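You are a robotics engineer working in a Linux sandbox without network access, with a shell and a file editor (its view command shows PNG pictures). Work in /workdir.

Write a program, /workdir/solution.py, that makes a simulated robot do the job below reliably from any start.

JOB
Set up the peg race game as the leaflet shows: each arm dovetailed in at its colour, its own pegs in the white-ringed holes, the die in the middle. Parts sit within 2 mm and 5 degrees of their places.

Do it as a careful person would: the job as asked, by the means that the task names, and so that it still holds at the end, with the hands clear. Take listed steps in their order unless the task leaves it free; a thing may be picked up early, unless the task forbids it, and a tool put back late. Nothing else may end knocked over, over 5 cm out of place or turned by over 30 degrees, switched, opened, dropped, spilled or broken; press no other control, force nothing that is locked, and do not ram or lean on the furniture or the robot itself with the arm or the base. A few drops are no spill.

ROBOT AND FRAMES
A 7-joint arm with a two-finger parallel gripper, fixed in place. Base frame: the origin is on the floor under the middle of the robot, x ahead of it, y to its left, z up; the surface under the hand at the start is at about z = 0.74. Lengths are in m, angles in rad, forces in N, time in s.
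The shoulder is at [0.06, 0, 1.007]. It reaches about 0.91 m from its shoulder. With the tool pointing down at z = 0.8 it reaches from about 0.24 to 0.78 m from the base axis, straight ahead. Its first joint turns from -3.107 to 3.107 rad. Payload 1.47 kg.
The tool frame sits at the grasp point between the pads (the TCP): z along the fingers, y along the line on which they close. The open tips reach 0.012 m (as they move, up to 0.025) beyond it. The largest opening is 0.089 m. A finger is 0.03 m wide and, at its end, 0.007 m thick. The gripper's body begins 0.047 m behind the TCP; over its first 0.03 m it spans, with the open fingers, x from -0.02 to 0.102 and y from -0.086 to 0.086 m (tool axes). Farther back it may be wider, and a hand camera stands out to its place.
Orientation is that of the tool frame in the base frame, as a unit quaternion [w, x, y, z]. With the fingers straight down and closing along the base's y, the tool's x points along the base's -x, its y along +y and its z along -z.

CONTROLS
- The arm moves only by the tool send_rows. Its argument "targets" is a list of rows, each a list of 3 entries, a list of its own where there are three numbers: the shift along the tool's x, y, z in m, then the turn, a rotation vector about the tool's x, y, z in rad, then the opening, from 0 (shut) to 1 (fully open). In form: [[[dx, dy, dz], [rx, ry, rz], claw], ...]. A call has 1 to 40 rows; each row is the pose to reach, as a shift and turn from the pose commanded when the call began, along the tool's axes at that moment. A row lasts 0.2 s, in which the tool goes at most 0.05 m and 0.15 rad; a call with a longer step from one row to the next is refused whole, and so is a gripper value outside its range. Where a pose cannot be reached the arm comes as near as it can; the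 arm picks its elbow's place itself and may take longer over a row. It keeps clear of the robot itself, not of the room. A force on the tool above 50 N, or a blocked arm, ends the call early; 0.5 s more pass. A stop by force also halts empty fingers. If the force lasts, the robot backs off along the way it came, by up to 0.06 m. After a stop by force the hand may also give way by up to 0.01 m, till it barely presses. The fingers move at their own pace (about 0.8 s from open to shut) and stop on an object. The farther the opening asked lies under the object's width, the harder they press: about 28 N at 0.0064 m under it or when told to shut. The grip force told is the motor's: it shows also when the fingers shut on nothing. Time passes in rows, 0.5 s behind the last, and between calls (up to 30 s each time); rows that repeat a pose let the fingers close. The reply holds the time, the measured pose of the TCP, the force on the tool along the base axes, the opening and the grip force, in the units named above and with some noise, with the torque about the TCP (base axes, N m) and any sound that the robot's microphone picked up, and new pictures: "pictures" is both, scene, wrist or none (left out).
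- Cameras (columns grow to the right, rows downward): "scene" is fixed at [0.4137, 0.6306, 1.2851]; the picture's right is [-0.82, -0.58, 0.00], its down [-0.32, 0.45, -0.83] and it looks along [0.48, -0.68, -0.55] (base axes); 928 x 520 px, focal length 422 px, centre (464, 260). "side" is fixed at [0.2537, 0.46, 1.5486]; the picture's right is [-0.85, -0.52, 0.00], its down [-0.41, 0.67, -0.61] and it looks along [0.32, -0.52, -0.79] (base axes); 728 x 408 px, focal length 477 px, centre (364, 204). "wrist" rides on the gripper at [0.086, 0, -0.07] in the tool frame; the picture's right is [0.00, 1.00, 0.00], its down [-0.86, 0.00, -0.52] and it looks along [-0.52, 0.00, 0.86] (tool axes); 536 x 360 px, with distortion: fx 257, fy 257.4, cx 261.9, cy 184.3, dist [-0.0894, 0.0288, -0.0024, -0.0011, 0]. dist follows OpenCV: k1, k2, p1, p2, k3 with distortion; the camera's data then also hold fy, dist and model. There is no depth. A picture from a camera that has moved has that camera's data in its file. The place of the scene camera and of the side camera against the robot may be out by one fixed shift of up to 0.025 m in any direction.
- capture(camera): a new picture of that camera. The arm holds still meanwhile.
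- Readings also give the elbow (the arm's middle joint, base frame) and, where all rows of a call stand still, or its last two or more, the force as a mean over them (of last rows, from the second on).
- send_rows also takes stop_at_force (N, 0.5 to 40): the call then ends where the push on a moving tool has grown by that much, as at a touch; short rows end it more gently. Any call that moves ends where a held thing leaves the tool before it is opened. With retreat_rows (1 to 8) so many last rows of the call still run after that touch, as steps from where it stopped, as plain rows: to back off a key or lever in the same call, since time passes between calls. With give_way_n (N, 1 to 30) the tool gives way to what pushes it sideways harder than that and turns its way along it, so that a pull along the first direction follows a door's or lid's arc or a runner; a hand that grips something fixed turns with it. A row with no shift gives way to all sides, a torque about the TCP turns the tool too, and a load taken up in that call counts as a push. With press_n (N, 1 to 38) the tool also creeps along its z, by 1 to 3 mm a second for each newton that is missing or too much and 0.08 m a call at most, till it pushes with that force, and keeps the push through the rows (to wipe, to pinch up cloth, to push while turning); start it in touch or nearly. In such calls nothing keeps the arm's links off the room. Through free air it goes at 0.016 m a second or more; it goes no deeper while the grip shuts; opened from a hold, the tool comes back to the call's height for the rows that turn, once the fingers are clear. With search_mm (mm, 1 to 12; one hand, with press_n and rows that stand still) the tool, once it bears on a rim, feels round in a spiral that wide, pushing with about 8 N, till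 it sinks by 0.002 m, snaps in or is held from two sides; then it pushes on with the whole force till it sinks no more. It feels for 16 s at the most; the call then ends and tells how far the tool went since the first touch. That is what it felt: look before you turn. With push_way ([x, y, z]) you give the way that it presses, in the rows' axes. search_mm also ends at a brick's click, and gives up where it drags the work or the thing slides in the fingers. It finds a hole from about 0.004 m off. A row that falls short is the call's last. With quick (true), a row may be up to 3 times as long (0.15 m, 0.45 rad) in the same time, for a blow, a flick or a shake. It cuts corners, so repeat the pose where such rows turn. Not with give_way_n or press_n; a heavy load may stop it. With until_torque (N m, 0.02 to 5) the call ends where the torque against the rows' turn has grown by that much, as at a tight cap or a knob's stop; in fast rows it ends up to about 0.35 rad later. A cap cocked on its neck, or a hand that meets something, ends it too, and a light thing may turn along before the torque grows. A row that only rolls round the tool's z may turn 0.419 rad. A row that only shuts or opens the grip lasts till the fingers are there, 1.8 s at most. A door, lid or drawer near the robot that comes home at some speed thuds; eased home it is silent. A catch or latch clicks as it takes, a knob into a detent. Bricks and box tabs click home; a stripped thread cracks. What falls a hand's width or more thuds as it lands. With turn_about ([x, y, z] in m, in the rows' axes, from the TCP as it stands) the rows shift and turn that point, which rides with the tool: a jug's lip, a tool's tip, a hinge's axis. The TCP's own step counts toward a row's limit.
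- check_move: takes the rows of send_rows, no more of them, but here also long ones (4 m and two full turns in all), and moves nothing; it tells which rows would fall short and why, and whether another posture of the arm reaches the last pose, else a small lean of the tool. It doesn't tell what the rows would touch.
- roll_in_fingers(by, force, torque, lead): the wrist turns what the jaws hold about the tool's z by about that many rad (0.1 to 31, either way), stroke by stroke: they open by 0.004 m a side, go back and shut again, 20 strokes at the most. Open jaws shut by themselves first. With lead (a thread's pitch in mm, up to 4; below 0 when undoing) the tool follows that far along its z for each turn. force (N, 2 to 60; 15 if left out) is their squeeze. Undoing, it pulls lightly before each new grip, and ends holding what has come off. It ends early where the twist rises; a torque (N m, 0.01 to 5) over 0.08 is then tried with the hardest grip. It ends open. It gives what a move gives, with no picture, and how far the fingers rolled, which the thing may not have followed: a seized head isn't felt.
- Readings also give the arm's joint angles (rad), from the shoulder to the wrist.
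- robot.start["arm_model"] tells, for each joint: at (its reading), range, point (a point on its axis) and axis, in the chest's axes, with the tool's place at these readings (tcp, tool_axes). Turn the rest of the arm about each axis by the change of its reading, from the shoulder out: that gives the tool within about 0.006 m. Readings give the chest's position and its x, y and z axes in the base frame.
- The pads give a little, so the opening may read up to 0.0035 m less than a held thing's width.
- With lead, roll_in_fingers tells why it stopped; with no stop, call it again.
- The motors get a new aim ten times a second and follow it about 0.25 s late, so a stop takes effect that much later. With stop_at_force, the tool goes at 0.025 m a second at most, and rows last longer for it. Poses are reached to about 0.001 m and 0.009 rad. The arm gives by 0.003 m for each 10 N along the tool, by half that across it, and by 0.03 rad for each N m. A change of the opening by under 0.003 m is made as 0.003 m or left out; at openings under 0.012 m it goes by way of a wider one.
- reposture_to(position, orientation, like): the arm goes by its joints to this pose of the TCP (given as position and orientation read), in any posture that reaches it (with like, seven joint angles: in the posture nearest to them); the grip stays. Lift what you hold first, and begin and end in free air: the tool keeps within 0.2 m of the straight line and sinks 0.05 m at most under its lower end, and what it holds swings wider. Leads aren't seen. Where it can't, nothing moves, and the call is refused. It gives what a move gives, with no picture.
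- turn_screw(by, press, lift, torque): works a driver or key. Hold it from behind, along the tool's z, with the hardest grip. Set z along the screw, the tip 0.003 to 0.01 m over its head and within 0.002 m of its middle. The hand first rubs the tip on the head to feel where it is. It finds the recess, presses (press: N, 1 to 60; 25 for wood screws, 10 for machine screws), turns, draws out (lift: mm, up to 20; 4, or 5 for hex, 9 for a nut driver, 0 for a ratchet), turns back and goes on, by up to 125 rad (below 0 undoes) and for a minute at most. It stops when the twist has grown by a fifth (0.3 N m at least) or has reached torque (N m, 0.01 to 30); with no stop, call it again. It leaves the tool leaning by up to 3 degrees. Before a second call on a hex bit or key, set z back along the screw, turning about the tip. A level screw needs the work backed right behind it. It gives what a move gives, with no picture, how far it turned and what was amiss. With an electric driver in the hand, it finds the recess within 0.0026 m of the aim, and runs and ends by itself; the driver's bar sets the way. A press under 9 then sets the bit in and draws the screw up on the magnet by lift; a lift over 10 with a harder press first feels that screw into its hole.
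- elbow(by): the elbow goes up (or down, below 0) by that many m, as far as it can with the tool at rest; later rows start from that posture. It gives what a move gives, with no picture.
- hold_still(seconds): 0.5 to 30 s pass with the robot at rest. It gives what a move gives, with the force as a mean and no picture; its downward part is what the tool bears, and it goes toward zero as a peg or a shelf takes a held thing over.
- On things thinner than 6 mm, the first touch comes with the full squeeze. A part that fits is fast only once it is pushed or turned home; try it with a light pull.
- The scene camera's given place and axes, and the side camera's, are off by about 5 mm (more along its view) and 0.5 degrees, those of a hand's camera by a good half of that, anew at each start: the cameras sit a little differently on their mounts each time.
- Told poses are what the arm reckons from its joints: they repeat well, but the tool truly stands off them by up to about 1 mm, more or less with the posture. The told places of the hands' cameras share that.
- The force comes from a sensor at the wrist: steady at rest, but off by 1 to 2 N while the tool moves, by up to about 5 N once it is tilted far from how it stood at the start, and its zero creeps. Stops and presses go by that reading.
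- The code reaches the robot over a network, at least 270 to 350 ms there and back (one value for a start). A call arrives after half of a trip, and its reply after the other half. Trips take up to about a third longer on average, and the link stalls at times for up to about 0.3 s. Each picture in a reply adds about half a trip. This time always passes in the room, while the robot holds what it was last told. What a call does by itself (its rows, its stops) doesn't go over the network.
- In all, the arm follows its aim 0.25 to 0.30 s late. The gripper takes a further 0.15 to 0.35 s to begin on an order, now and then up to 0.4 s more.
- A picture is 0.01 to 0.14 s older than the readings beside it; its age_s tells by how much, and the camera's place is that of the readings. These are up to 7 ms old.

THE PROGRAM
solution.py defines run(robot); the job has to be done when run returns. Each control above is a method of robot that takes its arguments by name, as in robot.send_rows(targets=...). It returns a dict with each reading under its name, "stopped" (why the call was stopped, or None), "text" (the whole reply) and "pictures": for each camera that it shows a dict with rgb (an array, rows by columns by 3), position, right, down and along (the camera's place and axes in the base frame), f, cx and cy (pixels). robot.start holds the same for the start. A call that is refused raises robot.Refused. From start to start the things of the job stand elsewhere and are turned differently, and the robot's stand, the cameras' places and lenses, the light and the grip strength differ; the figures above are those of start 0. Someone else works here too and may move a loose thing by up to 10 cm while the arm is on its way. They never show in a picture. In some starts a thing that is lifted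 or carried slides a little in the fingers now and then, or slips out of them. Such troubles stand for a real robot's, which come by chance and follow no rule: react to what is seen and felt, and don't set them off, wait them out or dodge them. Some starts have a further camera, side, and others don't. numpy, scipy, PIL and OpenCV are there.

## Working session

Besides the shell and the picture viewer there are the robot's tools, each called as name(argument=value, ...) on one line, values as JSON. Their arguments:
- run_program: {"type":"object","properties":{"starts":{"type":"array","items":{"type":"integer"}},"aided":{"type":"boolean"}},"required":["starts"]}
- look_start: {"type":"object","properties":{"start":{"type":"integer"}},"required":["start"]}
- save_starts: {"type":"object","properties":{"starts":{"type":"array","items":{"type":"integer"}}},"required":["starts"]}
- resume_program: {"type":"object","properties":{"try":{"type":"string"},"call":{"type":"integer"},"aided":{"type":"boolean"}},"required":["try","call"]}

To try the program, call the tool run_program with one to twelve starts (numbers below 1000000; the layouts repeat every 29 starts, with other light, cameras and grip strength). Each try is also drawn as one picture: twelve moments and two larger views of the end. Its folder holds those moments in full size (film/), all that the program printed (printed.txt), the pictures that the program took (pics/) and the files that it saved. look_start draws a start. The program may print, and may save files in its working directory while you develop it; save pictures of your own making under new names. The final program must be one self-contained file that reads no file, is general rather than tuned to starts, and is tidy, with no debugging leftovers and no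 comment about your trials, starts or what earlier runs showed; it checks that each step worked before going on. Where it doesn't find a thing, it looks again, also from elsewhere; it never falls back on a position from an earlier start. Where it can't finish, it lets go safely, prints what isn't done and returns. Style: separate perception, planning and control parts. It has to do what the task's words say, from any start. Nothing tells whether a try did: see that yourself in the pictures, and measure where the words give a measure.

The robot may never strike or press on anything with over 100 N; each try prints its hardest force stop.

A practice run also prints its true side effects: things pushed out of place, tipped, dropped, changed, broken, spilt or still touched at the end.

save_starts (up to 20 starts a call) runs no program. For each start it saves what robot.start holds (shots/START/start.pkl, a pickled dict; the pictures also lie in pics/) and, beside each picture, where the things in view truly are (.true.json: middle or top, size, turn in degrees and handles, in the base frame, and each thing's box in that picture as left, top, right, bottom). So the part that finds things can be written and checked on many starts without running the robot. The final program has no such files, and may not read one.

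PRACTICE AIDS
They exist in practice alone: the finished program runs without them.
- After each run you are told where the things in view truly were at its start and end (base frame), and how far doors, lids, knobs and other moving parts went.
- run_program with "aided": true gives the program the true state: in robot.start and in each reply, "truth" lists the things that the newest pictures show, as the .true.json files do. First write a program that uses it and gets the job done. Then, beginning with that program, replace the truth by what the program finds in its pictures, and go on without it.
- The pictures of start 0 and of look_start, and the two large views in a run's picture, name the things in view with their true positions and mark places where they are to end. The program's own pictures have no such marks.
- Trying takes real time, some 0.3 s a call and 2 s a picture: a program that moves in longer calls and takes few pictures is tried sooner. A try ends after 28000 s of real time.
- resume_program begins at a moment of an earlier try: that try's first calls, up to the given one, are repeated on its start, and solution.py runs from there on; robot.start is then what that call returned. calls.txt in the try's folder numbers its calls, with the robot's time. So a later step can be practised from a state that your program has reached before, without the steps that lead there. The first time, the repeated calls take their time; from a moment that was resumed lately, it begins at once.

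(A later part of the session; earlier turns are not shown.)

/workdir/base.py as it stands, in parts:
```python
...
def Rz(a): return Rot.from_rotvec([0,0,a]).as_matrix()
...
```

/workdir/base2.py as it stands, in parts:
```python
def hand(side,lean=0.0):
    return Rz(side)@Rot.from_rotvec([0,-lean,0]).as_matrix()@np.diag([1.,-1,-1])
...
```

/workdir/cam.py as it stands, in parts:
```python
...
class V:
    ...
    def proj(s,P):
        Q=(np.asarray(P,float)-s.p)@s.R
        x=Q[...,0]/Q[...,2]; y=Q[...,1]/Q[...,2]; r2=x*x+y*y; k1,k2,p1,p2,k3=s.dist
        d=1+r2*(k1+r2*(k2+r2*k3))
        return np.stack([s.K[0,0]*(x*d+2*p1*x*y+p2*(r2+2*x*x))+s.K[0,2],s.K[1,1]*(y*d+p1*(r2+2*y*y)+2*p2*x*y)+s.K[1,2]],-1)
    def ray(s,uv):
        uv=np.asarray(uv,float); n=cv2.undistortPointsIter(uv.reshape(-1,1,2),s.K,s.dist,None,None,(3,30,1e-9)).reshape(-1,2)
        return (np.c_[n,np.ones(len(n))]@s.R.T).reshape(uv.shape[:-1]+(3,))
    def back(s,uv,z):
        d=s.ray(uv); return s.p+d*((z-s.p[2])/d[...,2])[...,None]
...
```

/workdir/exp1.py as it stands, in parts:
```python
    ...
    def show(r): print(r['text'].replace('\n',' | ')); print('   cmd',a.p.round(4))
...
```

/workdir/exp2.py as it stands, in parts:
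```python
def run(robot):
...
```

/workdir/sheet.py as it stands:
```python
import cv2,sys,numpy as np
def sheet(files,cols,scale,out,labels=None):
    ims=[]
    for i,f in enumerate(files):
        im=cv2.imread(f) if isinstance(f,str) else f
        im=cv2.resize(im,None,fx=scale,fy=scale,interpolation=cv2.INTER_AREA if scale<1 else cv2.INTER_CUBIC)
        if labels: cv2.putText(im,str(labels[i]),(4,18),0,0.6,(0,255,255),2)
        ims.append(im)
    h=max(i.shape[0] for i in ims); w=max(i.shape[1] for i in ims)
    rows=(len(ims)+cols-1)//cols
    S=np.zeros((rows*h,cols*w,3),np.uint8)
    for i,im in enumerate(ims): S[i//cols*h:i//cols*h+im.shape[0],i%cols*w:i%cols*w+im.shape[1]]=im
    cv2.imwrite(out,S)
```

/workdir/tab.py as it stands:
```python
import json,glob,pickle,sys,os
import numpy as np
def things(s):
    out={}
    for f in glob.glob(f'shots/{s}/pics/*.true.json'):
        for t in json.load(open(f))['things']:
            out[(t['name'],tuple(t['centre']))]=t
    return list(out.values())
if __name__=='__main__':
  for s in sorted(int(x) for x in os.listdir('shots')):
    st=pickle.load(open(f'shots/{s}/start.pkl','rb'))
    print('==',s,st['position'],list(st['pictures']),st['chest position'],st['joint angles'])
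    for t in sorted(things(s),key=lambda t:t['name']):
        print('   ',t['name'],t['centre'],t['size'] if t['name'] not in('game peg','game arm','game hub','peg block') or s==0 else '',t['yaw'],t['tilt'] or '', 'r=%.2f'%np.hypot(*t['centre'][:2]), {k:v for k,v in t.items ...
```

```bash
cd /workdir; ls runs; cat runs/*/printed.txt | tail -24 | cut -c1-200
```

```text
002_start1
004_start0
005_start0
005_start1
005_start3
   cmd [0.45 0.2  0.85]
t: 44.2 | position: [0.4498, 0.1998, 0.8503] | orientation: [0.001, -0.002, 1.0, 0.0] | contact_force: [0.1, -0.1, 0.0] | mean force: [0.19, 0.04, -0.09] | moment: [0.01, 0.0, -0.01] | opening: 0.0 | 
   cmd [0.45 0.2  0.85]
-0.67 [-0.417, -0.377, -0.33, 2.466, -0.159, 0.485, 0.031] [-0.0031, 0.009, 1.2981] [0.4085, -0.3212, 1.0195]
-0.36 [-0.225, -0.401, -0.176, 2.496, -0.103, 0.496, 0.028] [-0.0071, 0.0059, 1.2969] [0.4868, -0.1813, 1.0204]
-0.05 [-0.016, -0.412, -0.038, 2.51, -0.023, 0.494, 0.009] [-0.009, -0.0007, 1.2971] [0.5188, -0.0247, 1.0199]
0.26 [0.183, -0.405, 0.117, 2.503, 0.042, 0.492, 0.012] [-0.0071, -0.006, 1.297] [0.5018, 0.1351, 1.02]
0.57 [0.386, -0.382, 0.258, 2.475, 0.11, 0.492, -0.002] [-0.003, -0.0109, 1.298] [0.437, 0.2813, 1.02]
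[0.138, 0.271, -0.147, 2.78, -0.005, -1.403, 0.038] [0.1882, 0.0099, 1.276] [0.5489, -0.0003, 0.9996]
[0.077, -0.52, -0.026, 2.585, 0.138, -0.424, -0.136] [-0.0401, -0.009, 1.287] [0.5497, -0.0001, 1.2506]
[0.384, 0.602, 0.602, 2.086, 0.71, -1.651, -0.614] [0.236, 0.103, 1.224] [0.5499, 0.3, 1.0999]
0.82 [0.749, -0.337, 0.171, 2.445, 0.002, 0.48, 0.101] [0.0189, -0.026, 1.3011] [0.3546, 0.3804, 1.02]
0.46 [0.555, -0.382, -0.028, 2.485, -0.098, 0.49, 0.138] [0.0091, -0.033, 1.298] [0.4658, 0.232, 1.0203]
0.11 [0.307, -0.415, -0.182, 2.506, -0.169, 0.494, 0.138] [-0.005, -0.0312, 1.2958] [0.5175, 0.0553, 1.0202]
-0.25 [0.054, -0.422, -0.333, 2.498, -0.243, 0.501, 0.141] [-0.0141, -0.0209, 1.295] [0.5041, -0.129, 1.0201]
-0.61 [-0.148, -0.417, -0.525, 2.459, -0.33, 0.517, 0.154] [-0.0199, -0.0149, 1.293] [0.4271, -0.2969, 1.0203]
[-0.501, 0.309, 0.525, 2.775, 0.014, -1.401, -0.154] [0.1888, -0.04, 1.272] [0.5506, 0.0001, 0.9996]
[-0.333, -0.52, 0.138, 2.553, -0.511, -0.459, 0.518] [-0.0318, 0.0398, 1.287] [0.5503, -0.0003, 1.2503]
[-1.136, -1.309, 1.742, 2.321, 0.983, -0.597, 0.497] [-0.013, 0.281, 1.0742] [0.55, 0.2997, 1.0995]
0.01 [0.176, -0.414, -0.166, 2.51, -0.141, 0.494, 0.106] [-0.0081, -0.0211, 1.296] [0.5201, 0.0037, 1.0195]
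-0.32 [-0.047, -0.421, -0.309, 2.499, -0.209, 0.497, 0.103] [-0.0141, -0.0129, 1.295] [0.4934, -0.162, 1.0206]
-0.64 [-0.253, -0.403, -0.463, 2.464, -0.258, 0.497, 0.094] [-0.015, -0.005, 1.2949] [0.4166, -0.3108, 1.0206]
-0.96 [-0.445, -0.372, -0.614, 2.41, -0.295, 0.503, 0.093] [-0.0129, 0.001, 1.296] [0.2966, -0.4274, 1.02]
-1.29 [-0.597, -0.344, -0.792, 2.351, -0.34, 0.506, 0.112] [-0.0141, 0.0049, 1.295] [0.1453, -0.4993, 1.0201]
```

```bash
cd /workdir; python3 -c "
from sheet import *
import pickle
L=pickle.load(open('runs/005_start0/log.pkl','rb'));M=pickle.load(open('runs/005_start3/log.pkl','rb'))
sheet([r['pictures']['wrist']['rgb'][...,::-1].copy() for r in L[6:9]+L[2:5]+M[1:4]],3,1,'v/a.png')
"
```

```text
(no output)
```

View /workdir/v/a.png

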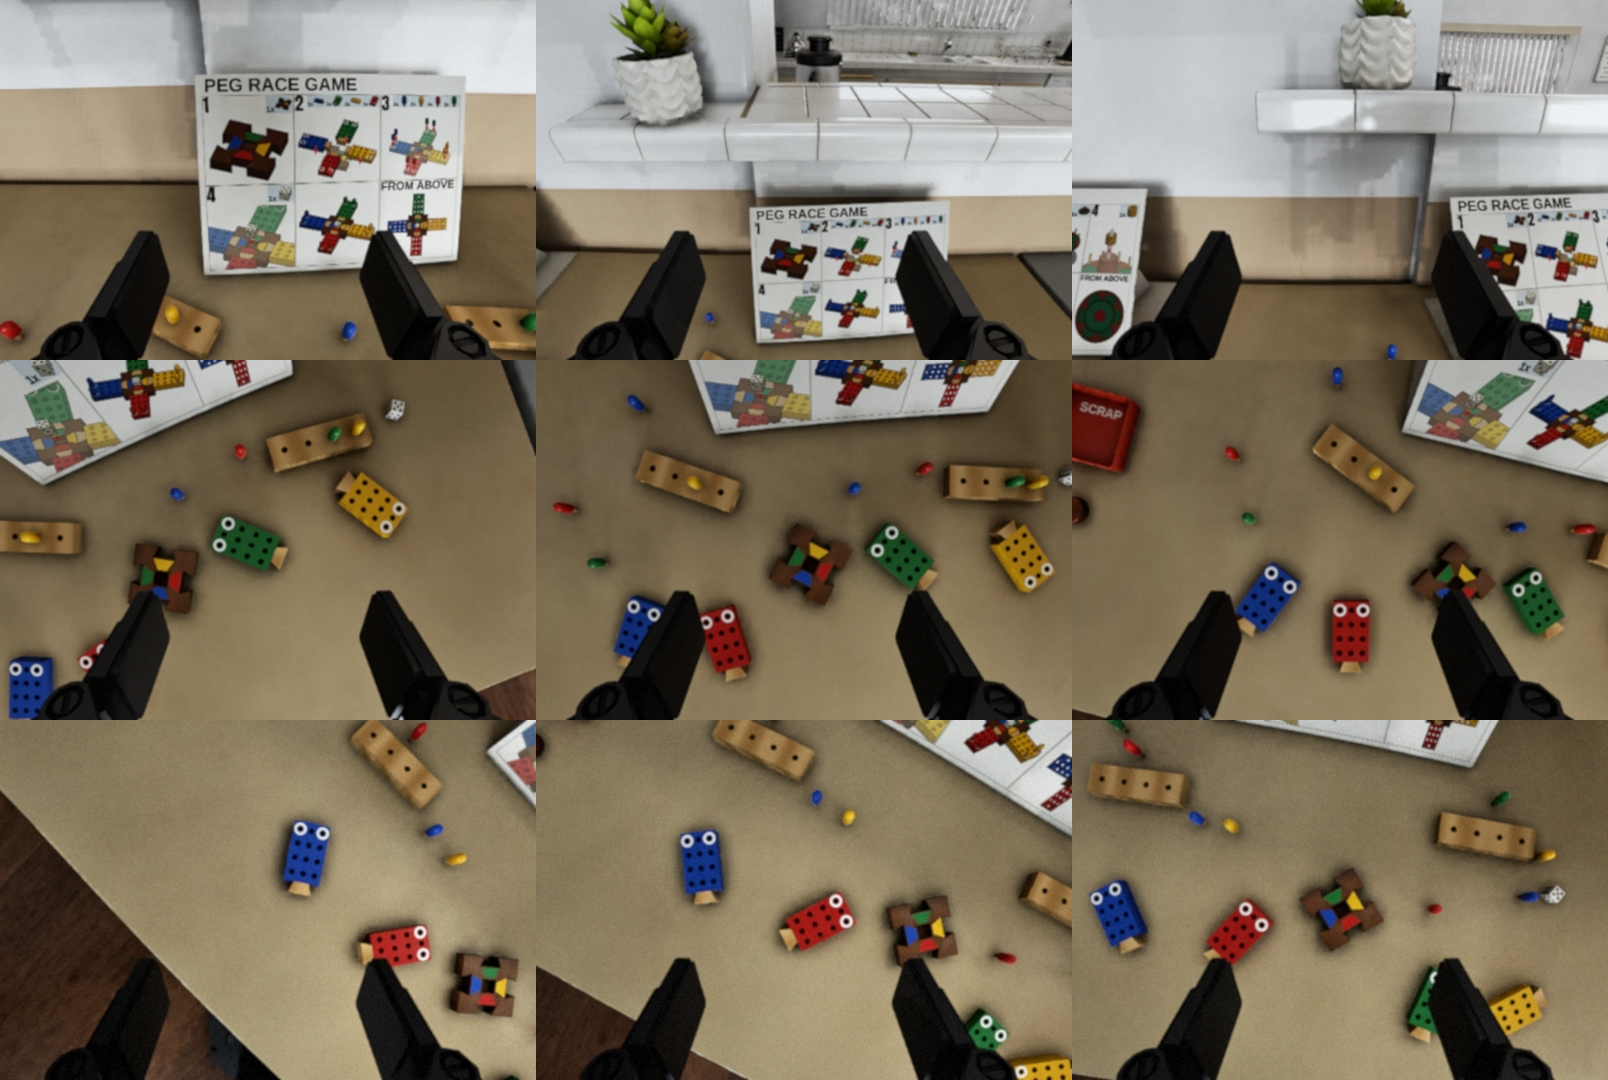

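```bash
cd /workdir; cat > m5.py <<'E'
from cam import *
np.set_printoptions(suppress=True,linewidth=200,precision=3)
L=pickle.load(open('runs/005_start0/log.pkl','rb')); vs=[V(r) for r in L]
def tri(obs,ax=(0,1,2)):
    A=0;b=0;ax=list(ax)
    for i,uv in obs:
        d=vs[i].ray(uv)[ax]; d/=np.linalg.norm(d); M=np.eye(len(ax))-np.outer(d,d); A=A+M; b=b+M@vs[i].p[ax]
    return np.linalg.solve(A,b)
print('shelf top',tri([(7,(268,125)),(8,(268,92))],(0,2)),'bottom',tri([(7,(268,161)),(8,(268,133))],(0,2)))
print('shelf left end',tri([(7,(24,161)),(8,(186,131))]))
print('wall',vs[6].back((100,183),0.74),vs[6].back((500,186),0.74))
print('TL',tri([(6,(196,74)),(7,(214,207)),(8,(379,198))]),'TR',tri([(6,(465,76)),(7,(414,202))]),'BL',tri([(6,(204,274)),(7,(220,343)),(3,(180,73))]),vs[3].back((180,73),0.74),'BR',tri([(6,(457,261)),(3,(454,51))]))
print('front edge',vs[2].back((480,325),0.74),vs[2].back((535,308),0.74))
M=pickle.load(open('runs/005_start3/log.pkl','rb')); v=V(M[1]); print([v.back(p,0.74)[:2]@[.7071,-.7071] for p in((0,68),(280,358))])
E
python3 m5.py
```

```text
shelf top [0.878 1.182] bottom [0.869 1.12 ]
shelf left end [0.858 0.419 1.126]
wall [0.986 0.397 0.74 ] [ 0.973 -0.594  0.74 ]
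TL [0.876 0.096 1.009] TR [ 0.892 -0.319  1.01 ] BL [0.731 0.092 0.743] [0.734 0.092 0.74 ] BR [ 0.764 -0.354  0.724]
front edge [ 0.186 -0.445  0.74 ] [ 0.178 -0.54   0.74 ]
[np.float64(0.2254859850407364), np.float64(0.22364749511648493)]
```

```bash
cd /workdir; cat > m6.py <<'E'
from cam import *
from tab import things
import json
np.set_printoptions(suppress=True,linewidth=200,precision=2)
from collections import defaultdict
D=defaultdict(list)
AC=['red','yellow','green','blue']
for s in range(40):
    r=pickle.load(open(f'shots/{s}/start.pkl','rb')); v=V(r)
    T=json.load(open(f'shots/{s}/pics/000_wrist.true.json'))['things']
    im=cv2.GaussianBlur(v.rgb.astype(np.float32),(0,0),0.7)+6
    F=np.stack([np.log(im[...,0]/im[...,1]),np.log(im[...,2]/im[...,1]),np.log(im.mean(-1))],-1)
    uv=np.stack(np.meshgrid(np.arange(0,536,4),np.arange(0,230,4)),-1); P=v.back(uv,0.74)
    t=F[uv[...,1],uv[...,0]].reshape(-1,3); t=t[(t[:,2]>np.log(60))]; m=np.median(t,0); t=t[np.linalg.norm((t-m)[:,:2],axis=1)<0.15]; m=np.median(t,0)
    D['table abs'].append(m); D['table'].extend((t-m)[::50])
    def add(name,Ps):
        for u in v.proj(np.array(Ps)):
            if 0<u[0]<535 and 0<u[1]<232: D[name].append(F[int(u[1]+.5),int(u[0]+.5)]-m)
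    for t in T:
        c=np.array(t['centre']); R=Rz(np.radians(t['yaw']))
        loc=lambda pts: np.array(pts)@R.T+[c[0],c[1],0.758]
        def nm(P):
            u=v.proj(P); 
            if not(0<u[0]<535 and 0<u[1]<232): return None
            f=F[int(u[1]+.5),int(u[0]+.5)]-m
            return 'blue' if f[1]>0.6 else 'green' if f[0]<-0.4 else 'red' if f[0]>0.7 else 'yellow'
        if t['name']=='game arm':
            n=nm(loc([[0.008,0.008,0]])[0])
            if n: add('arm '+n,loc([[x,y,0] for x in(-.008,.008) for y in(0.008,-0.0125)]))
            add('dovetail',loc([[x,-0.045,0] for x in(-.006,0,.006)]))
        if t['name']=='game hub':
            add('hub',loc([[x,y,0] for x in(-.031,.031) for y in(-.031,.031)]))
            for n,p in zip(('green','blue','red','yellow'),([0,.021,0],[-.021,0,0],[0,-.021,0],[.021,0,0])): add('patch '+n,loc([p]))
        if t['name']=='peg block': add('block',loc([[x,y,0] for x in(-.066,-.036,0,.036,.066) for y in(-.012,.012)]))
        if t['name']=='game die': add('die',c+np.array([[x,y,0.0095] for x in(-.005,0,.005) for y in(-.005,0,.005)]))
        if t['name']=='game peg' and t['tilt']==0:
            n=nm(c+[0,0,0.008])
            if n: add('peg '+n,[c+[0,0,0.002],c+[0,0,0.008]])
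for k in sorted(D):
    a=np.array(D[k]); print(k.ljust(13),len(a),*[np.percentile(a[:,i],[1,10,50,90,99]) for i in range(3)])
E
python3 m6.py
```

```text
arm blue      90 [-1.13 -0.97 -0.82 -0.72 -0.67] [1.02 1.06 1.12 1.19 1.31] [-1.25 -0.7  -0.56 -0.47 -0.33]
arm green     132 [-1.3  -1.22 -0.94 -0.66 -0.59] [-0.53 -0.45 -0.33 -0.17 -0.09] [-0.9  -0.83 -0.66 -0.44 -0.36]
arm red       123 [1.03 1.08 1.27 1.48 1.58] [0.07 0.15 0.19 0.24 0.26] [-0.69 -0.64 -0.53 -0.43 -0.37]
arm yellow    111 [0.09 0.1  0.14 0.18 0.2 ] [-1.67 -1.51 -0.98 -0.6  -0.48] [-0.21 -0.04  0.05  0.11  0.21]
block         156 [0.07 0.11 0.14 0.2  0.22] [-0.41 -0.35 -0.22 -0.16 -0.1 ] [-0.55 -0.31 -0.09  0.07  0.18]
die           189 [-0.15 -0.13 -0.11 -0.07  0.01] [-0.01  0.18  0.24  0.29  0.32] [-0.29  0.07  0.42  0.61  0.8 ]
dovetail      337 [0.02 0.06 0.11 0.16 0.21] [-0.37 -0.26 -0.18 -0.1  -0.02] [-0.25 -0.12  0.05  0.19  0.26]
hub           114 [0.19 0.24 0.3  0.38 0.42] [-0.29 -0.23 -0.1  -0.01  0.03] [-1.12 -1.02 -0.81 -0.64 -0.53]
patch blue    30 [-1.21 -1.03 -0.81 -0.56 -0.04] [0.75 1.02 1.12 1.19 1.23] [-0.82 -0.73 -0.57 -0.42 -0.34]
patch green   30 [-1.47 -1.25 -1.13 -0.72  0.14] [-0.53 -0.52 -0.45 -0.26  0.11] [-1.62 -1.   -0.83 -0.62 -0.53]
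patch red     29 [0.6  1.14 1.42 1.64 1.76] [-0.13  0.02  0.11  0.17  0.2 ] [-1.09 -0.77 -0.58 -0.41 -0.34]
patch yellow  29 [0.08 0.09 0.13 0.17 0.18] [-1.8  -1.65 -1.29 -0.96 -0.91] [-0.18 -0.11  0.04  0.09  0.18]
peg blue      38 [-1.08 -1.03 -0.73 -0.57 -0.46] [0.87 0.96 1.12 1.23 1.31] [-1.27 -0.99 -0.47 -0.04  0.29]
peg green     52 [-1.42 -1.31 -1.03 -0.83 -0.5 ] [-0.78 -0.66 -0.37 -0.22 -0.15] [-1.65 -1.14 -0.64 -0.26 -0.07]
peg red       60 [0.76 1.04 1.44 1.83 1.94] [-0.14 -0.04  0.13  0.24  0.29] [-1.31 -0.97 -0.53 -0.14  0.12]
peg yellow    62 [-0.19 -0.06  0.11  0.23  1.14] [-1.92 -1.63 -1.12  0.12  0.35] [-1.87 -0.38  0.08  0.37  0.48]
table         5065 [-0.03 -0.01 -0.    0.02  0.06] [-0.08 -0.03 -0.    0.02  0.06] [-0.46 -0.18  0.    0.09  0.17]
table abs     40 [0.04 0.06 0.12 0.19 0.27] [-0.4  -0.38 -0.28 -0.22 -0.18] [4.35 4.54 4.72 4.95 5.02]
```

```bash
mkdir -p /workdir/src; cd /workdir/src; cat > 10_model.py <<'E'
"""Sets up the peg race game: hub, four dovetailed arms, eight pegs and the die.

The file has five parts: models (shapes of the parts and of the hand), perception
(hand camera -> poses), planning (where to build, how to grip), control (arm
motion) and the task (the leaflet's steps, each one checked before the next).
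"""
from dataclasses import dataclass, field, replace
from itertools import combinations

import cv2
import numpy as np
from scipy.optimize import least_squares
from scipy.spatial.transform import Rotation

# =============================================================================
# Models
# =============================================================================

TABLE = 0.74
THICK = 0.018                       # of hub, arms and peg blocks
TOP = TABLE + THICK
UP = np.array([0.0, 0.0, 1.0])
COLOURS = ("green", "blue", "red", "yellow")    # anticlockwise round the hub


def wrap(angle):
    return (angle + np.pi) % (2 * np.pi) - np.pi


def unit(v):
    return v / np.maximum(np.linalg.norm(v, axis=-1, keepdims=True), 1e-12)


def turn(rotvec):
    return Rotation.from_rotvec(rotvec).as_matrix()


def turn_z(angle):
    c, s = np.cos(angle), np.sin(angle)
    return np.array([[c, -s, 0.0], [s, c, 0.0], [0.0, 0.0, 1.0]])


def heading(v):
    return float(np.arctan2(v[1], v[0]))


def toward(angle):
    return np.array([np.cos(angle), np.sin(angle), 0.0])


def grid(xs, ys, zs=(0.0,)):
    return np.stack(np.meshgrid(xs, ys, zs, indexing="ij"), -1).reshape(-1, 3)


def span(low, high, step):
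    return np.linspace(low, high, int(np.ceil((high - low) / step - 1e-9)) + 1)


def circle(radius, count, centre=(0.0, 0.0, 0.0)):
    angles = np.arange(count) * 2 * np.pi / count
    return np.c_[radius * np.cos(angles), radius * np.sin(angles), 0 * angles] + centre


def outline(corners, step):
    """Points along a closed polygon."""
    corners = np.asarray(corners, float)
    sides = zip(corners, np.roll(corners, -1, 0))
    return np.vstack([np.linspace(a, b, max(1, round(np.linalg.norm(b - a) / step)), endpoint=False)
                      for a, b in sides])


class Frame:
    """A rigid pose. frame(points) maps the frame's own points to its parent."""

    def __init__(self, p=(0.0, 0.0, 0.0), R=np.eye(3)):
        self.p, self.R = np.array(p, float), np.array(R, float)

    @classmethod
    def flat(cls, x, y, z, yaw):
        return cls((x, y, z), turn_z(yaw))

    def __call__(self, points):
        return np.asarray(points, float) @ self.R.T + self.p

    def __matmul__(self, other):
        return Frame(self(other.p), self.R @ other.R)

    def local(self, points):
        return (np.asarray(points, float) - self.p) @ self.R

    @property
    def inverse(self):
        return Frame(-self.p @ self.R, self.R.T)

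    @property
    def yaw(self):
        return heading(self.R[:, 0])

    @property
    def tilt(self):
        return float(np.arccos(np.clip(self.R[2, 2], -1, 1)))

    def moved(self, twist):
        """Shifted, and turned about its own origin, along the parent's axes."""
        return Frame(self.p + twist[:3], turn(twist[3:]) @ self.R)

    def gap(self, other):
        """Distance and angle to another pose."""
        return (float(np.linalg.norm(self.p - other.p)),
                float(Rotation.from_matrix(self.R.T @ other.R).magnitude()))


# Hub: origin in the middle of its top, x toward the green socket.
HUB_HALF = 0.045
SOCKET_NECK = 0.0115                # half width at the mouth
MARK_NEAR, MARK_FAR, MARK_FLARE = 0.0126, 0.0284, 0.553
POCKET_HALF = 0.0103

# Arm: origin on its top where the dovetail begins, x toward the ringed end.
ARM_LENGTH, ARM_HALF = 0.088, 0.026
TAIL = np.array([[0, 0.011, 0], [-0.016, 0.016, 0], [-0.016, -0.016, 0], [0, -0.011, 0]])
HOLES = grid(0.013 + 0.021 * np.arange(4), (-0.0165, 0.0, 0.0165))
RINGED = (9, 11)
HOLE_RADIUS, RING_RADIUS = 0.004, 0.0092
JOINT_GAP = 0.0002

# Peg: origin at the end of its stem, z toward the head. Rows are height, radius.
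PEG_LENGTH, STEM_LENGTH, STEM_RADIUS, HEAD_RADIUS = 0.038, 0.013, 0.0038, 0.0075
HEAD_PROFILE = np.array([[0.013, 0.0068], [0.021, 0.0072], [0.030, 0.0075], [0.033, 0.0068],
                         [0.0355, 0.0052], [0.0372, 0.0030], [0.038, 0.0005]])
HEAD_MIDDLE = np.array([0.0, 0.0, 0.026])
LYING_PITCH = np.radians(93)

DIE_HALF = 0.0095                   # origin in the middle of its top
BLOCK_HALF = (0.075, 0.0225)        # origin in the middle of its top
BLOCK_HOLES = grid((-0.054, -0.018, 0.018, 0.054), (0.0,))

# Leaflet: origin in the middle of its foot, x toward the wall behind it.
LEAFLET_HALF, LEAFLET_LEAN, LEAFLET_HEIGHT, LEAFLET_DEPTH = 0.21, 0.14, 0.268, 0.2
WALL_BEHIND, SHELF_DEPTH, SHELF_HEIGHT = 0.245, 0.12, 1.12


def socket(colour):
    """Place of an arm in the hub's frame."""
    angle = COLOURS.index(colour) * np.pi / 2
    return Frame(toward(angle) * (HUB_HALF + JOINT_GAP), turn_z(angle))


def prism(xs, ys, height):
    return grid(xs, ys, (0.0, -height))


HEAD_POINTS = np.vstack([circle(r, 32, (0, 0, h)) for h, r in HEAD_PROFILE])
STEM_POINTS = np.vstack([circle(STEM_RADIUS, 24, (0, 0, h)) for h in (0.0, STEM_LENGTH)])
HULLS = {
    "hub": prism((-HUB_HALF, HUB_HALF), (-HUB_HALF, HUB_HALF), THICK),
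    "arm": np.vstack([prism((0, ARM_LENGTH), (-ARM_HALF, ARM_HALF), THICK), TAIL, TAIL - THICK * UP]),
    "peg": np.vstack([HEAD_POINTS[::4], STEM_POINTS[::3]]),
    "die": prism((-DIE_HALF, DIE_HALF), (-DIE_HALF, DIE_HALF), 2 * DIE_HALF),
    "block": prism((-BLOCK_HALF[0], BLOCK_HALF[0]), (-BLOCK_HALF[1], BLOCK_HALF[1]), THICK),
    "leaflet": np.vstack([grid((0, LEAFLET_DEPTH), (-LEAFLET_HALF, LEAFLET_HALF)),
                          grid((LEAFLET_LEAN,), (-LEAFLET_HALF, LEAFLET_HALF), (LEAFLET_HEIGHT,))]),
}


@dataclass(eq=False)
class Thing:
    kind: str
    pose: Frame
    colour: str = None
    score: float = 0.0

    @property
    def name(self):
        return f"{self.colour} {self.kind}" if self.colour else self.kind

    @property
    def hull(self):
        return self.pose(HULLS[self.kind])

    @property
    def middle(self):
        if self.kind == "peg":
            return self.pose(HEAD_MIDDLE)
        return self.pose((ARM_LENGTH / 2, 0, 0)) if self.kind == "arm" else self.pose.p


def lying_peg(head, direction, floor=TABLE):
    """Pose of a peg on its side, from its head's middle and the heading from stem to head."""
    R = turn_z(direction) @ turn((0, np.pi - LYING_PITCH, 0))
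    return Frame(np.array([head[0], head[1], floor + HEAD_RADIUS - 0.0002]) - R @ HEAD_MIDDLE, R)


# The hand, in the tool frame.
FULL_OPEN = 0.0887
FINGER_HALF = 0.015
CAMERA_AT = np.array([0.0863, 0.0, -0.0703])


def finger_tip(opening):
    """How far the finger tips reach beyond the TCP: they swing on a four-bar linkage."""
    return float(np.sqrt(0.0547 ** 2 - (opening / 2 - 0.0093) ** 2) - 0.030)


def finger_boxes(opening):
    """Rows of low and high corners: tip, shank, knuckle and links of either finger."""
    tip, y = finger_tip(opening), opening / 2
    right = np.array([
        [[-FINGER_HALF, y, tip - 0.023], [FINGER_HALF, y + 0.007, tip]],
        [[-FINGER_HALF, y, tip - 0.045], [FINGER_HALF, y + 0.014, tip - 0.023]],
        [[-0.016, y + 0.002, tip - 0.060], [0.016, y + 0.024, tip - 0.045]],
        [[-0.018, 0.008, tip - 0.075], [0.018, y + 0.036, tip - 0.058]]])
    left = right.copy()
    left[:, :, 1] = -right[:, ::-1, 1]
    return np.concatenate([right, left])


def body_boxes(opening):
    """Gripper body with its linkage, camera with its bracket, and the last wrist link."""
    wide = 0.064 + 0.25 * opening
    return np.array([
        [[-0.020, -wide, -0.100], [0.020, wide, -0.047]],
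        [[0.020, -0.030, -0.110], [0.102, 0.030, -0.047]],
        [[0.020, -0.030, -0.160], [0.112, 0.030, -0.065]],
        [[-0.040, -0.056, -0.160], [0.040, 0.056, -0.077]],
        [[-0.048, -0.048, -0.300], [0.048, 0.048, -0.160]]])


def box_corners(box):
    return grid(box[:, 0], box[:, 1], box[:, 2])


@dataclass(frozen=True, eq=False)
class Stance:
    """A pose of the tool with the fingers closing on a level line.

    side is the heading of the camera's side of the hand. It is not wrapped, so that it
    also tells how the wrist is wound. lean tips the fingers toward that heading.
    """
    p: np.ndarray
    side: float
    lean: float = 0.0

    @property
    def R(self):
        return turn_z(self.side) @ turn((0, -self.lean, 0)) @ np.diag([1.0, -1.0, -1.0])

    @property
    def frame(self):
        return Frame(self.p, self.R)

    def shifted(self, by):
        return replace(self, p=self.p + by)

    def raised(self, by):
        return self.shifted(by * UP)

    def backed(self, by):
        return self.shifted(-by * self.R[:, 2])

    def at_height(self, z):
        return self.raised(z - self.p[2])

    def blend(self, other, share):
        return Stance(self.p + share * (other.p - self.p), self.side + share * (other.side - self.side),
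                      self.lean + share * (other.lean - self.lean))


def stance_with(point, in_tool, side, lean):
    """The stance that puts a point of the tool frame on a point of the room, wrist unwound."""
    p = point - Stance(point, side, lean).R @ np.asarray(in_tool, float)
    return Stance(p, heading(p) + wrap(side - heading(p)), lean)
E
cat > 20_view.py <<'E'


# =============================================================================
# Perception: one picture
# =============================================================================

OTHER, BARE, WOOD, BROWN, WHITE, DARK, HIDDEN = range(7)
LABEL = {colour: HIDDEN + 1 + k for k, colour in enumerate(COLOURS)}
# Mixes of table-relative R, G, B that are high on a paint and near zero on greys and on the table.
PAINT = {"green": (-1, 1, 0), "blue": (-0.5, -0.5, 1), "red": (1, -1, 0), "yellow": (0, 1, -1)}
BRIGHTEST = {"green": (0, 1, 0), "blue": (0, 0, 1), "red": (1, 0, 0), "yellow": (0.5, 0.5, 0)}
DIMMEST = {"green": (1, 0, 0), "blue": (1, 0, 0), "red": (0, 1, 0), "yellow": (0, 0, 1)}


def disc(radius):
    return cv2.getStructuringElement(cv2.MORPH_ELLIPSE, (2 * radius + 1, 2 * radius + 1))


def blobs(mask, least):
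    """Area, middle and pixel mask of each connected patch."""
    count, index, stats, middles = cv2.connectedComponentsWithStats(mask.astype(np.uint8), connectivity=4)
    return [(stats[k, 4], middles[k], index == k) for k in range(1, count) if stats[k, 4] >= least]


class Camera:
    """What is learnt about the hand camera during a run."""

    def __init__(self):
        self.mount = np.zeros(6)    # true against told pose, in the camera's own axes
        self.table_tint = None


class View:
    """A picture of the hand camera with its geometry and a label for each pixel."""

    def __init__(self, reply, camera):
        picture = reply["pictures"]["wrist"]
        self.camera = camera
        self.rgb = np.asarray(picture["rgb"], np.float32)
        self.height, self.width = self.rgb.shape[:2]
        self.focal = np.array([picture["f"], picture.get("fy", picture["f"])])
        self.centre = np.array([picture["cx"], picture["cy"]])
        self.distortion = np.array(picture.get("dist", np.zeros(5)), float)
        self.opening = reply["opening"]
        axes = Rotation.from_matrix(np.c_[picture["right"], picture["down"], picture["along"]]).as_matrix()
        w, x, y, z = reply["orientation"]
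        self.tool = Frame(reply["position"], Rotation.from_quat([x, y, z, w]).as_matrix())
        self.told = Frame(self.tool(CAMERA_AT), axes)
        self.pose = self.mounted(camera.mount)
        self.hidden = self.cover([self.tool(box_corners(box)) for box in finger_boxes(self.opening)], 4)
        self._label()

    def mounted(self, mount):
        return self.told @ Frame(mount[:3], turn(mount[3:]))

    def project(self, points, pose=None):
        """Pixels of points of the room; those far outside the lens's field end up off the picture."""
        q = (pose or self.pose).local(points)
        depth = np.maximum(q[..., 2], 0.5 * np.hypot(q[..., 0], q[..., 1]) + 1e-9)
        x, y = q[..., 0] / depth, q[..., 1] / depth
        k1, k2, p1, p2, k3 = self.distortion
        r2 = x * x + y * y
        gain = 1 + r2 * (k1 + r2 * (k2 + r2 * k3))
        return np.stack([x * gain + 2 * p1 * x * y + p2 * (r2 + 2 * x * x),
                         y * gain + p1 * (r2 + 2 * y * y) + 2 * p2 * x * y], -1) * self.focal + self.centre

    def ray(self, pixels):
        pixels = np.asarray(pixels, float)
        matrix = np.array([[self.focal[0], 0, self.centre[0]], [0, self.focal[1], self.centre[1]], [0, 0, 1]])
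        flat = cv2.undistortPointsIter(pixels.reshape(-1, 1, 2), matrix, self.distortion, None, None,
                                       (cv2.TERM_CRITERIA_COUNT, 20, 0)).reshape(-1, 2)
        return unit(np.c_[flat, np.ones(len(flat))] @ self.pose.R.T).reshape(pixels.shape[:-1] + (3,))

    def on_plane(self, pixels, z):
        ray = self.ray(pixels)
        return self.pose.p + ray * ((z - self.pose.p[2]) / np.minimum(ray[..., 2], -1e-3))[..., None]

    def scale(self, point):
        """Pixels per metre at a point."""
        return self.focal[0] / max(self.pose.local(point)[2], 0.03)

    def cover(self, hulls, margin=0):
        """Mask of the pixels that convex bodies take up."""
        mask = np.zeros((self.height, self.width), np.uint8)
        for hull in hulls:
            edges = np.vstack([hull, (hull + np.roll(hull, 1, 0)) / 2])
            front = edges[self.pose.local(edges)[:, 2] > 0.005]
            if len(front) >= 3:
                cv2.fillConvexPoly(mask, cv2.convexHull(np.round(self.project(front)).astype(np.int32)), 1)
        return (cv2.dilate(mask, disc(margin)) if margin else mask).astype(bool)

    def read(self, image, pixels, outside):
        """Nearest-pixel lookup."""
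        u, v = np.round(pixels[..., 0]).astype(int), np.round(pixels[..., 1]).astype(int)
        inside = (u >= 1) & (v >= 1) & (u < self.width - 1) & (v < self.height - 1)
        return np.where(inside, image[np.clip(v, 0, self.height - 1), np.clip(u, 0, self.width - 1)], outside)

    def labels_at(self, points):
        return self.read(self.labels, self.project(points), HIDDEN)

    def share(self, points, *labels):
        """Of the points in sight, the share that has one of the labels; and the share in sight."""
        found = self.labels_at(points)
        seen = found != HIDDEN
        return float(np.isin(found, labels).sum() / max(seen.sum(), 1)), float(seen.mean())

    def _table_colour(self, tint, light):
        """The commonest tint among the brighter pixels, near the one seen before."""
        usable = ~self.hidden & (light > np.log(35))
        tint, light = tint[usable][::5], light[usable][::5]
        known = self.camera.table_tint
        guess, reach = (np.array([0.13, -0.29]), 0.2) if known is None else (known, 0.08)
        for width in (reach, 0.08, 0.05, 0.04, 0.04):
            near = np.linalg.norm(tint - guess, axis=1) < width
            if near.sum() < 100:
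                return guess, np.median(light)
            guess = np.median(tint[near], 0)
        return guess, np.median(light[near])

    def _label(self):
        soft = np.log(cv2.GaussianBlur(self.rgb, (0, 0), 0.7) + 6)
        tint = soft[..., (0, 2)] - soft[..., 1:2]
        light = np.log(np.exp(soft).mean(-1))
        self.tint, level = self._table_colour(tint, light)
        u, v = (tint - self.tint).transpose(2, 0, 1)
        light = light - level
        table = np.exp([self.tint[0], 0, self.tint[1]])
        self.relative = (self.rgb / (np.exp(level) * table / table.mean())).astype(np.float32)
        labels = np.full(light.shape, OTHER, np.uint8)
        labels[(u > 0.05) & (u < 0.4) & (v < -0.1) & (light > -0.9)] = WOOD
        labels[(u > 0.16) & (u < 0.6) & (v > -0.45) & (v < 0.12) & (light < -0.45)] = BROWN
        labels[(np.abs(u) < 0.09) & (np.abs(v) < 0.12) & (u - v < 0.15) & (light > -1.1)] = BARE
        labels[(v > 0.13) & (v < 0.5) & (u < 0.05) & (u > -0.3) & (light > -0.25)] = WHITE
        labels[light < -1.45] = DARK
        lit = light > -1.9
        labels[lit & (u < -0.35) & (v < 0.25)] = LABEL["green"]
        labels[lit & (v > 0.62) & (u < 0.1)] = LABEL["blue"]
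        labels[lit & (u > 0.68) & (v > -0.45)] = LABEL["red"]
        labels[lit & (v < -0.52) & (u > -0.15) & (u < 0.45) & (light > -1.0)] = LABEL["yellow"]
        self.colours = labels.copy()        # also where the fingers may be
        labels[self.hidden] = HIDDEN
        self.labels = labels

    def edges(self, mix, pixels, normals, reach):
        """Finds the steepest fall of a colour mix along each normal: its offset and its step."""
        offsets = np.linspace(-reach - 1, reach + 1, int(8 * (reach + 1)) + 1)
        spots = (pixels[:, None] + normals[:, None] * offsets[:, None]).astype(np.float32)
        along = (normals[:, None, ::-1] * (0.6, -0.6)).astype(np.float32)
        image = self.relative @ np.asarray(mix, np.float32)
        profile = sum(cv2.remap(image, spots + k * along, None, cv2.INTER_CUBIC,
                                borderMode=cv2.BORDER_REPLICATE) for k in (-1, 0, 1)) / 3
        fall = np.clip(profile[:, :-4] - profile[:, 4:], 0, None)
        offsets = offsets[2:-2]
        peak = (fall * (1 - 0.25 * (offsets / offsets[-1]) ** 2)).argmax(1)
        step = fall[np.arange(len(fall)), peak]
        weight = np.clip(fall - 0.55 * step[:, None], 0, None) * (np.abs(offsets - offsets[peak, None]) < 2.2)
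        return (weight * offsets).sum(1) / np.maximum(weight.sum(1), 1e-9), step


# =============================================================================
# Perception: fitting a part's edges to pictures
# =============================================================================

@dataclass
class Matches:
    """Model points, the picture's normals there, and the pixels at which their edges were found."""
    view: View
    points: np.ndarray
    normals: np.ndarray
    pixels: np.ndarray

    def errors(self, pose, camera_pose=None):
        return ((self.view.project(pose(self.points), camera_pose) - self.pixels) * self.normals).sum(1)


def match_edges(view, pose, points, outward, mix, reach, least, blind=None):
    """Searches along the normals of model edges. Returns normals, pixels and which are usable."""
    pixels = view.project(pose(points))
    along = view.project(pose(points + 1e-4 * np.cross(UP, outward))) - pixels
    normals = unit(along[:, ::-1] * (1, -1))
    normals *= np.sign(((view.project(pose(points + 1e-4 * outward)) - pixels) * normals).sum(1))[:, None]
    offset, step = view.edges(mix, pixels, normals, reach)
    usable = (step > least) & ~view.read(view.hidden if blind is None else blind, pixels, True)
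    return normals, pixels + normals * offset[:, None], usable


def gather(view, parts):
    points, normals, pixels = (np.vstack(column) for column in zip(*parts))
    return Matches(view, points, normals, pixels)


def arm_matches(view, thing, reach, blind=None):
    """Rims of the holes and of the white rings. A rim counts only if most of it shows."""
    ring = circle(1.0, 16)
    reach = max(1.0, min(reach, 0.0035) * view.scale(thing.middle))
    parts = []
    for ringed in (False, True):
        centres = HOLES[[k for k in range(len(HOLES)) if (k in RINGED) == ringed]]
        points = (centres[:, None] + ring * (RING_RADIUS if ringed else HOLE_RADIUS)).reshape(-1, 3)
        mix = DIMMEST[thing.colour] if ringed else -np.array(BRIGHTEST[thing.colour])
        normals, pixels, usable = match_edges(view, thing.pose, points, np.tile(ring, (len(centres), 1)),
                                              mix, reach, 0.06, blind)
        usable = usable.reshape(len(centres), -1)
        usable = (usable & np.roll(usable, len(ring) // 2, 1) & (usable.mean(1, keepdims=True) > 0.7)).ravel()
        parts.append((points[usable], normals[usable], pixels[usable]))
    return gather(view, parts)


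def hub_matches(view, thing, reach, blind=None):
    """The flanks and the inner edge of each colour mark."""
    radii = np.linspace(MARK_NEAR + 0.002, MARK_FAR - 0.003, 12)
    points = np.vstack([np.c_[radii, sign * MARK_FLARE * radii, 0 * radii] for sign in (1, -1)]
                       + [grid((MARK_NEAR,), np.linspace(-0.005, 0.005, 8))])
    outward = unit(np.repeat([[-MARK_FLARE, 1, 0], [-MARK_FLARE, -1, 0], [-1, 0, 0]], (12, 12, 8), 0))
    reach = max(1.0, reach * view.scale(thing.middle))
    parts = []
    for colour in COLOURS:
        R = socket(colour).R
        normals, pixels, usable = match_edges(view, thing.pose, points @ R.T, outward @ R.T,
                                              PAINT[colour], reach, 0.05, blind)
        parts.append(((points @ R.T)[usable], normals[usable], pixels[usable]))
    return gather(view, parts)


def silhouette(view, pose, points, spacing=1.5):
    """Model points along the outline of a convex body, their pixels and the outward normals."""
    pixels = view.project(pose(points))
    order = cv2.convexHull(pixels.astype(np.float32), returnPoints=False).ravel()
    order = np.append(order, order[0])
    length = np.r_[0, np.cumsum(np.linalg.norm(np.diff(pixels[order], axis=0), axis=1))]
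    stops = np.linspace(0, length[-1], int(np.clip(length[-1] / spacing, 16, 120)), endpoint=False)
    rim = np.stack([np.interp(stops, length, points[order, k]) for k in range(3)], 1)
    pixels = view.project(pose(rim))
    normals = unit((np.roll(pixels, -1, 0) - np.roll(pixels, 1, 0))[:, ::-1] * (1, -1))
    return rim, pixels, normals * np.sign(((pixels - pixels.mean(0)) * normals).sum(1))[:, None]


def outline_matches(view, thing, points, mix, reach, least, blind):
    rim, pixels, normals = silhouette(view, thing.pose, points)
    offset, step = view.edges(mix, pixels, normals, max(1.0, reach * view.scale(thing.middle)))
    usable = (step > least) & ~view.read(view.hidden if blind is None else blind, pixels, True)
    return Matches(view, rim[usable], normals[usable], (pixels + normals * offset[:, None])[usable])


def peg_matches(view, thing, reach, blind=None):
    return outline_matches(view, thing, HEAD_POINTS, PAINT[thing.colour], reach, 0.04, blind)


def die_matches(view, thing, reach, blind=None):
    return outline_matches(view, thing, HULLS["die"], (-0.7, 0, 1), reach, 0.03, blind)


MATCHERS = {"arm": arm_matches, "hub": hub_matches, "peg": peg_matches, "die": die_matches}
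SLIDE = np.eye(6)[[0, 1]]           # freedoms of a fit, as twists along the room's axes
SHIFT = np.eye(6)[[0, 1, 2]]
FLAT = np.eye(6)[[0, 1, 5]]
FREE = np.eye(6)


@dataclass
class Fit:
    pose: Frame
    count: int                      # edge points that agree with the pose
    share: float                    # their share among all that were found
    matches: list


def fit(thing, views, freedoms, reaches=(0.003, 0.002, 0.001, 0.0007), blind=None, hold=None):
    """Moves a part's pose along the given twists until its edges lie on those in the pictures.

    hold gives the expected size of the move along each twist, for freedoms that barely show.
    """
    pose, pivot = thing.pose, thing.pose.local(thing.middle)
    total = np.zeros(len(freedoms))
    stiffness = np.diag(1 / np.square(np.full(len(freedoms), 0.05) if hold is None else hold))

    def moved(base, amounts):
        about = Frame(base(pivot), base.R).moved(amounts @ freedoms)
        return about @ Frame(-pivot)

    for reach in reaches:
        found = [MATCHERS[thing.kind](view, replace(thing, pose=pose), reach, blind) for view in views]
        found = [m for m in found if len(m.points) >= 6]
        if not found:
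            return Fit(pose, 0, 0.0, [])
        for _ in range(4):
            errors = np.concatenate([m.errors(pose) for m in found])
            slopes = np.stack([np.concatenate([m.errors(moved(pose, 1e-5 * e)) for m in found]) - errors
                               for e in np.eye(len(freedoms))], 1) / 1e-5
            weights = 1 / (1 + (errors / max(0.4, 1.5 * np.median(np.abs(errors)))) ** 2)
            step = -np.linalg.solve(slopes.T @ (slopes * weights[:, None]) + stiffness,
                                    slopes.T @ (errors * weights) + stiffness @ total)
            pose, total = moved(pose, step), total + step
    agree = np.abs(np.concatenate([m.errors(pose) for m in found])) < 0.9
    return Fit(pose, int(agree.sum()), float(agree.mean()), found)
E
cd ..; cat > dev.py <<'E'
import glob,pickle,sys
def source(upto='99'):
    return ''.join(open(f).read() for f in sorted(glob.glob('/workdir/src/*.py')) if f.split('/')[-1][:2]<=upto)
import types
S=types.ModuleType('S'); sys.modules['S']=S
exec(compile(source(),'solution','exec'),S.__dict__)
globals().update({k:v for k,v in S.__dict__.items() if not k.startswith('__')})
from sheet import sheet
np.set_printoptions(suppress=True,linewidth=200,precision=4)
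PAL=np.array([(255,0,255),(120,140,140),(60,160,230),(20,40,90),(255,255,255),(0,0,0),(70,70,70),(0,200,0),(255,0,0),(0,0,255),(0,255,255)],np.uint8)
def bgr(v): return np.ascontiguousarray(v.rgb[...,::-1].astype(np.uint8))
def crop(v,P,half=45,k=5,pts=(),pts2=()):
    c=np.round(v.project(P)).astype(int); im=cv2.copyMakeBorder(bgr(v),half,half,half,half,0)
    c=np.clip(c,0,[v.width-1,v.height-1])
    im=cv2.resize(im[c[1]:c[1]+2*half,c[0]:c[0]+2*half],None,fx=k,fy=k,interpolation=cv2.INTER_CUBIC)
    for q,col in((pts,(0,255,255)),(pts2,(255,0,255))):
        for p in q: cv2.circle(im,tuple(np.round((p-c+half+0.5)*k-0.5).astype(int).tolist()),1,col,-1)
    return im
E
cat > m7.py <<'E'
from dev import *
L=pickle.load(open('runs/004_start0/log.pkl','rb')); cam=Camera(); cam.mount=np.array([-0.75,-0.78,2.59,-5.96,-0.74,-0.4])/1000
vs=[View(r,cam) for r in L]
ims=[]
for i in (13,15,17,18):
    im=bgr(vs[i]); im=np.clip(im.astype(float)*2,0,255).astype(np.uint8); c,_=cv2.findContours(vs[i].cover([vs[i].tool(box_corners(b)) for b in finger_boxes(vs[i].opening)]).astype(np.uint8),0,1); cv2.drawContours(im,c,-1,(0,0,255),1); ims.append(im)
ims+=[PAL[vs[i].labels] for i in (1,7)]
sheet(ims,3,1.1,'v/a.png')
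# peg profile
obs=[(13,(0.543,0.271),'green'),(14,(0.543,0.271),'green'),(13,(0.626,0.319),'red'),(10,(0.631,-0.107),'blue'),(6,(0.631,-0.107),'blue'),(5,(0.631,-0.107),'blue'),(5,(0.657,-0.212),'red'),(7,(0.631,-0.107),'blue')]
ims=[]
for i,xy,c in obs:
    t=Thing('peg',Frame((*xy,0.74)),c); f=fit(t,[vs[i]],SLIDE); m=f.matches[0]; e=m.errors(f.pose)/vs[i].scale(t.middle)*1000
    h=m.points[:,2]*1000
    print(i,f.pose.p,f.count,round(f.share,2),[round(-e[(h>=a)&(h<b)].mean(),2) if ((h>=a)&(h<b)).any() else None for a,b in((0,13.1),(13.1,17),(17,22),(22,27),(27,31),(31,34),(34,36.5),(36.5,40))])
    ims.append(crop(vs[i],t.middle,40,5,m.pixels,np.vstack([vs[i].project(f.pose(m.points)),silhouette(vs[i],f.pose,STEM_POINTS)[1]])))
sheet(ims[:5],5,1,'v/b.png')
E
python3 m7.py
```

```text
13 [0.5426 0.2707 0.74  ] 77 0.96 [np.float64(-0.16), np.float64(-0.0), np.float64(-0.04), np.float64(-0.2), np.float64(-0.41), np.float64(-0.37), np.float64(-0.16), None]
14 [0.5442 0.2702 0.74  ] 84 0.99 [np.float64(-0.04), np.float64(-0.11), np.float64(-0.18), np.float64(-0.25), np.float64(-0.38), np.float64(-0.32), np.float64(-0.22), np.float64(-0.38)]
13 [0.6257 0.3187 0.74  ] 67 1.0 [np.float64(-0.21), np.float64(-0.07), np.float64(-0.16), np.float64(-0.28), np.float64(-0.34), np.float64(-0.33), np.float64(-0.24), np.float64(-0.33)]
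10 [ 0.631  -0.1079  0.74  ] 92 0.88 [np.float64(0.15), np.float64(0.39), np.float64(0.26), np.float64(0.09), np.float64(-0.13), np.float64(0.11), np.float64(0.22), None]
6 [ 0.6311 -0.1079  0.74  ] 82 0.85 [np.float64(0.08), np.float64(0.49), np.float64(0.31), np.float64(0.19), np.float64(0.04), np.float64(0.19), np.float64(0.21), np.float64(0.36)]
5 [ 0.6306 -0.107   0.74  ] 83 0.93 [np.float64(0.14), np.float64(0.33), np.float64(0.35), np.float64(0.06), np.float64(-0.08), np.float64(0.11), np.float64(0.11), None]
5 [ 0.656  -0.2116  0.74  ] 78 1.0 [np.float64(-0.13), np.float64(-0.06), np.float64(-0.1), np.float64(-0.22), np.float64(-0.29), np.float64(-0.26), np.float64(-0.18), None]
7 [ 0.6317 -0.1077  0.74  ] 53 1.0 [np.float64(-0.09), np.float64(-0.0), np.float64(-0.11), np.float64(-0.11), np.float64(-0.22), np.float64(-0.1), np.float64(-0.13), np.float64(-0.03)]
```

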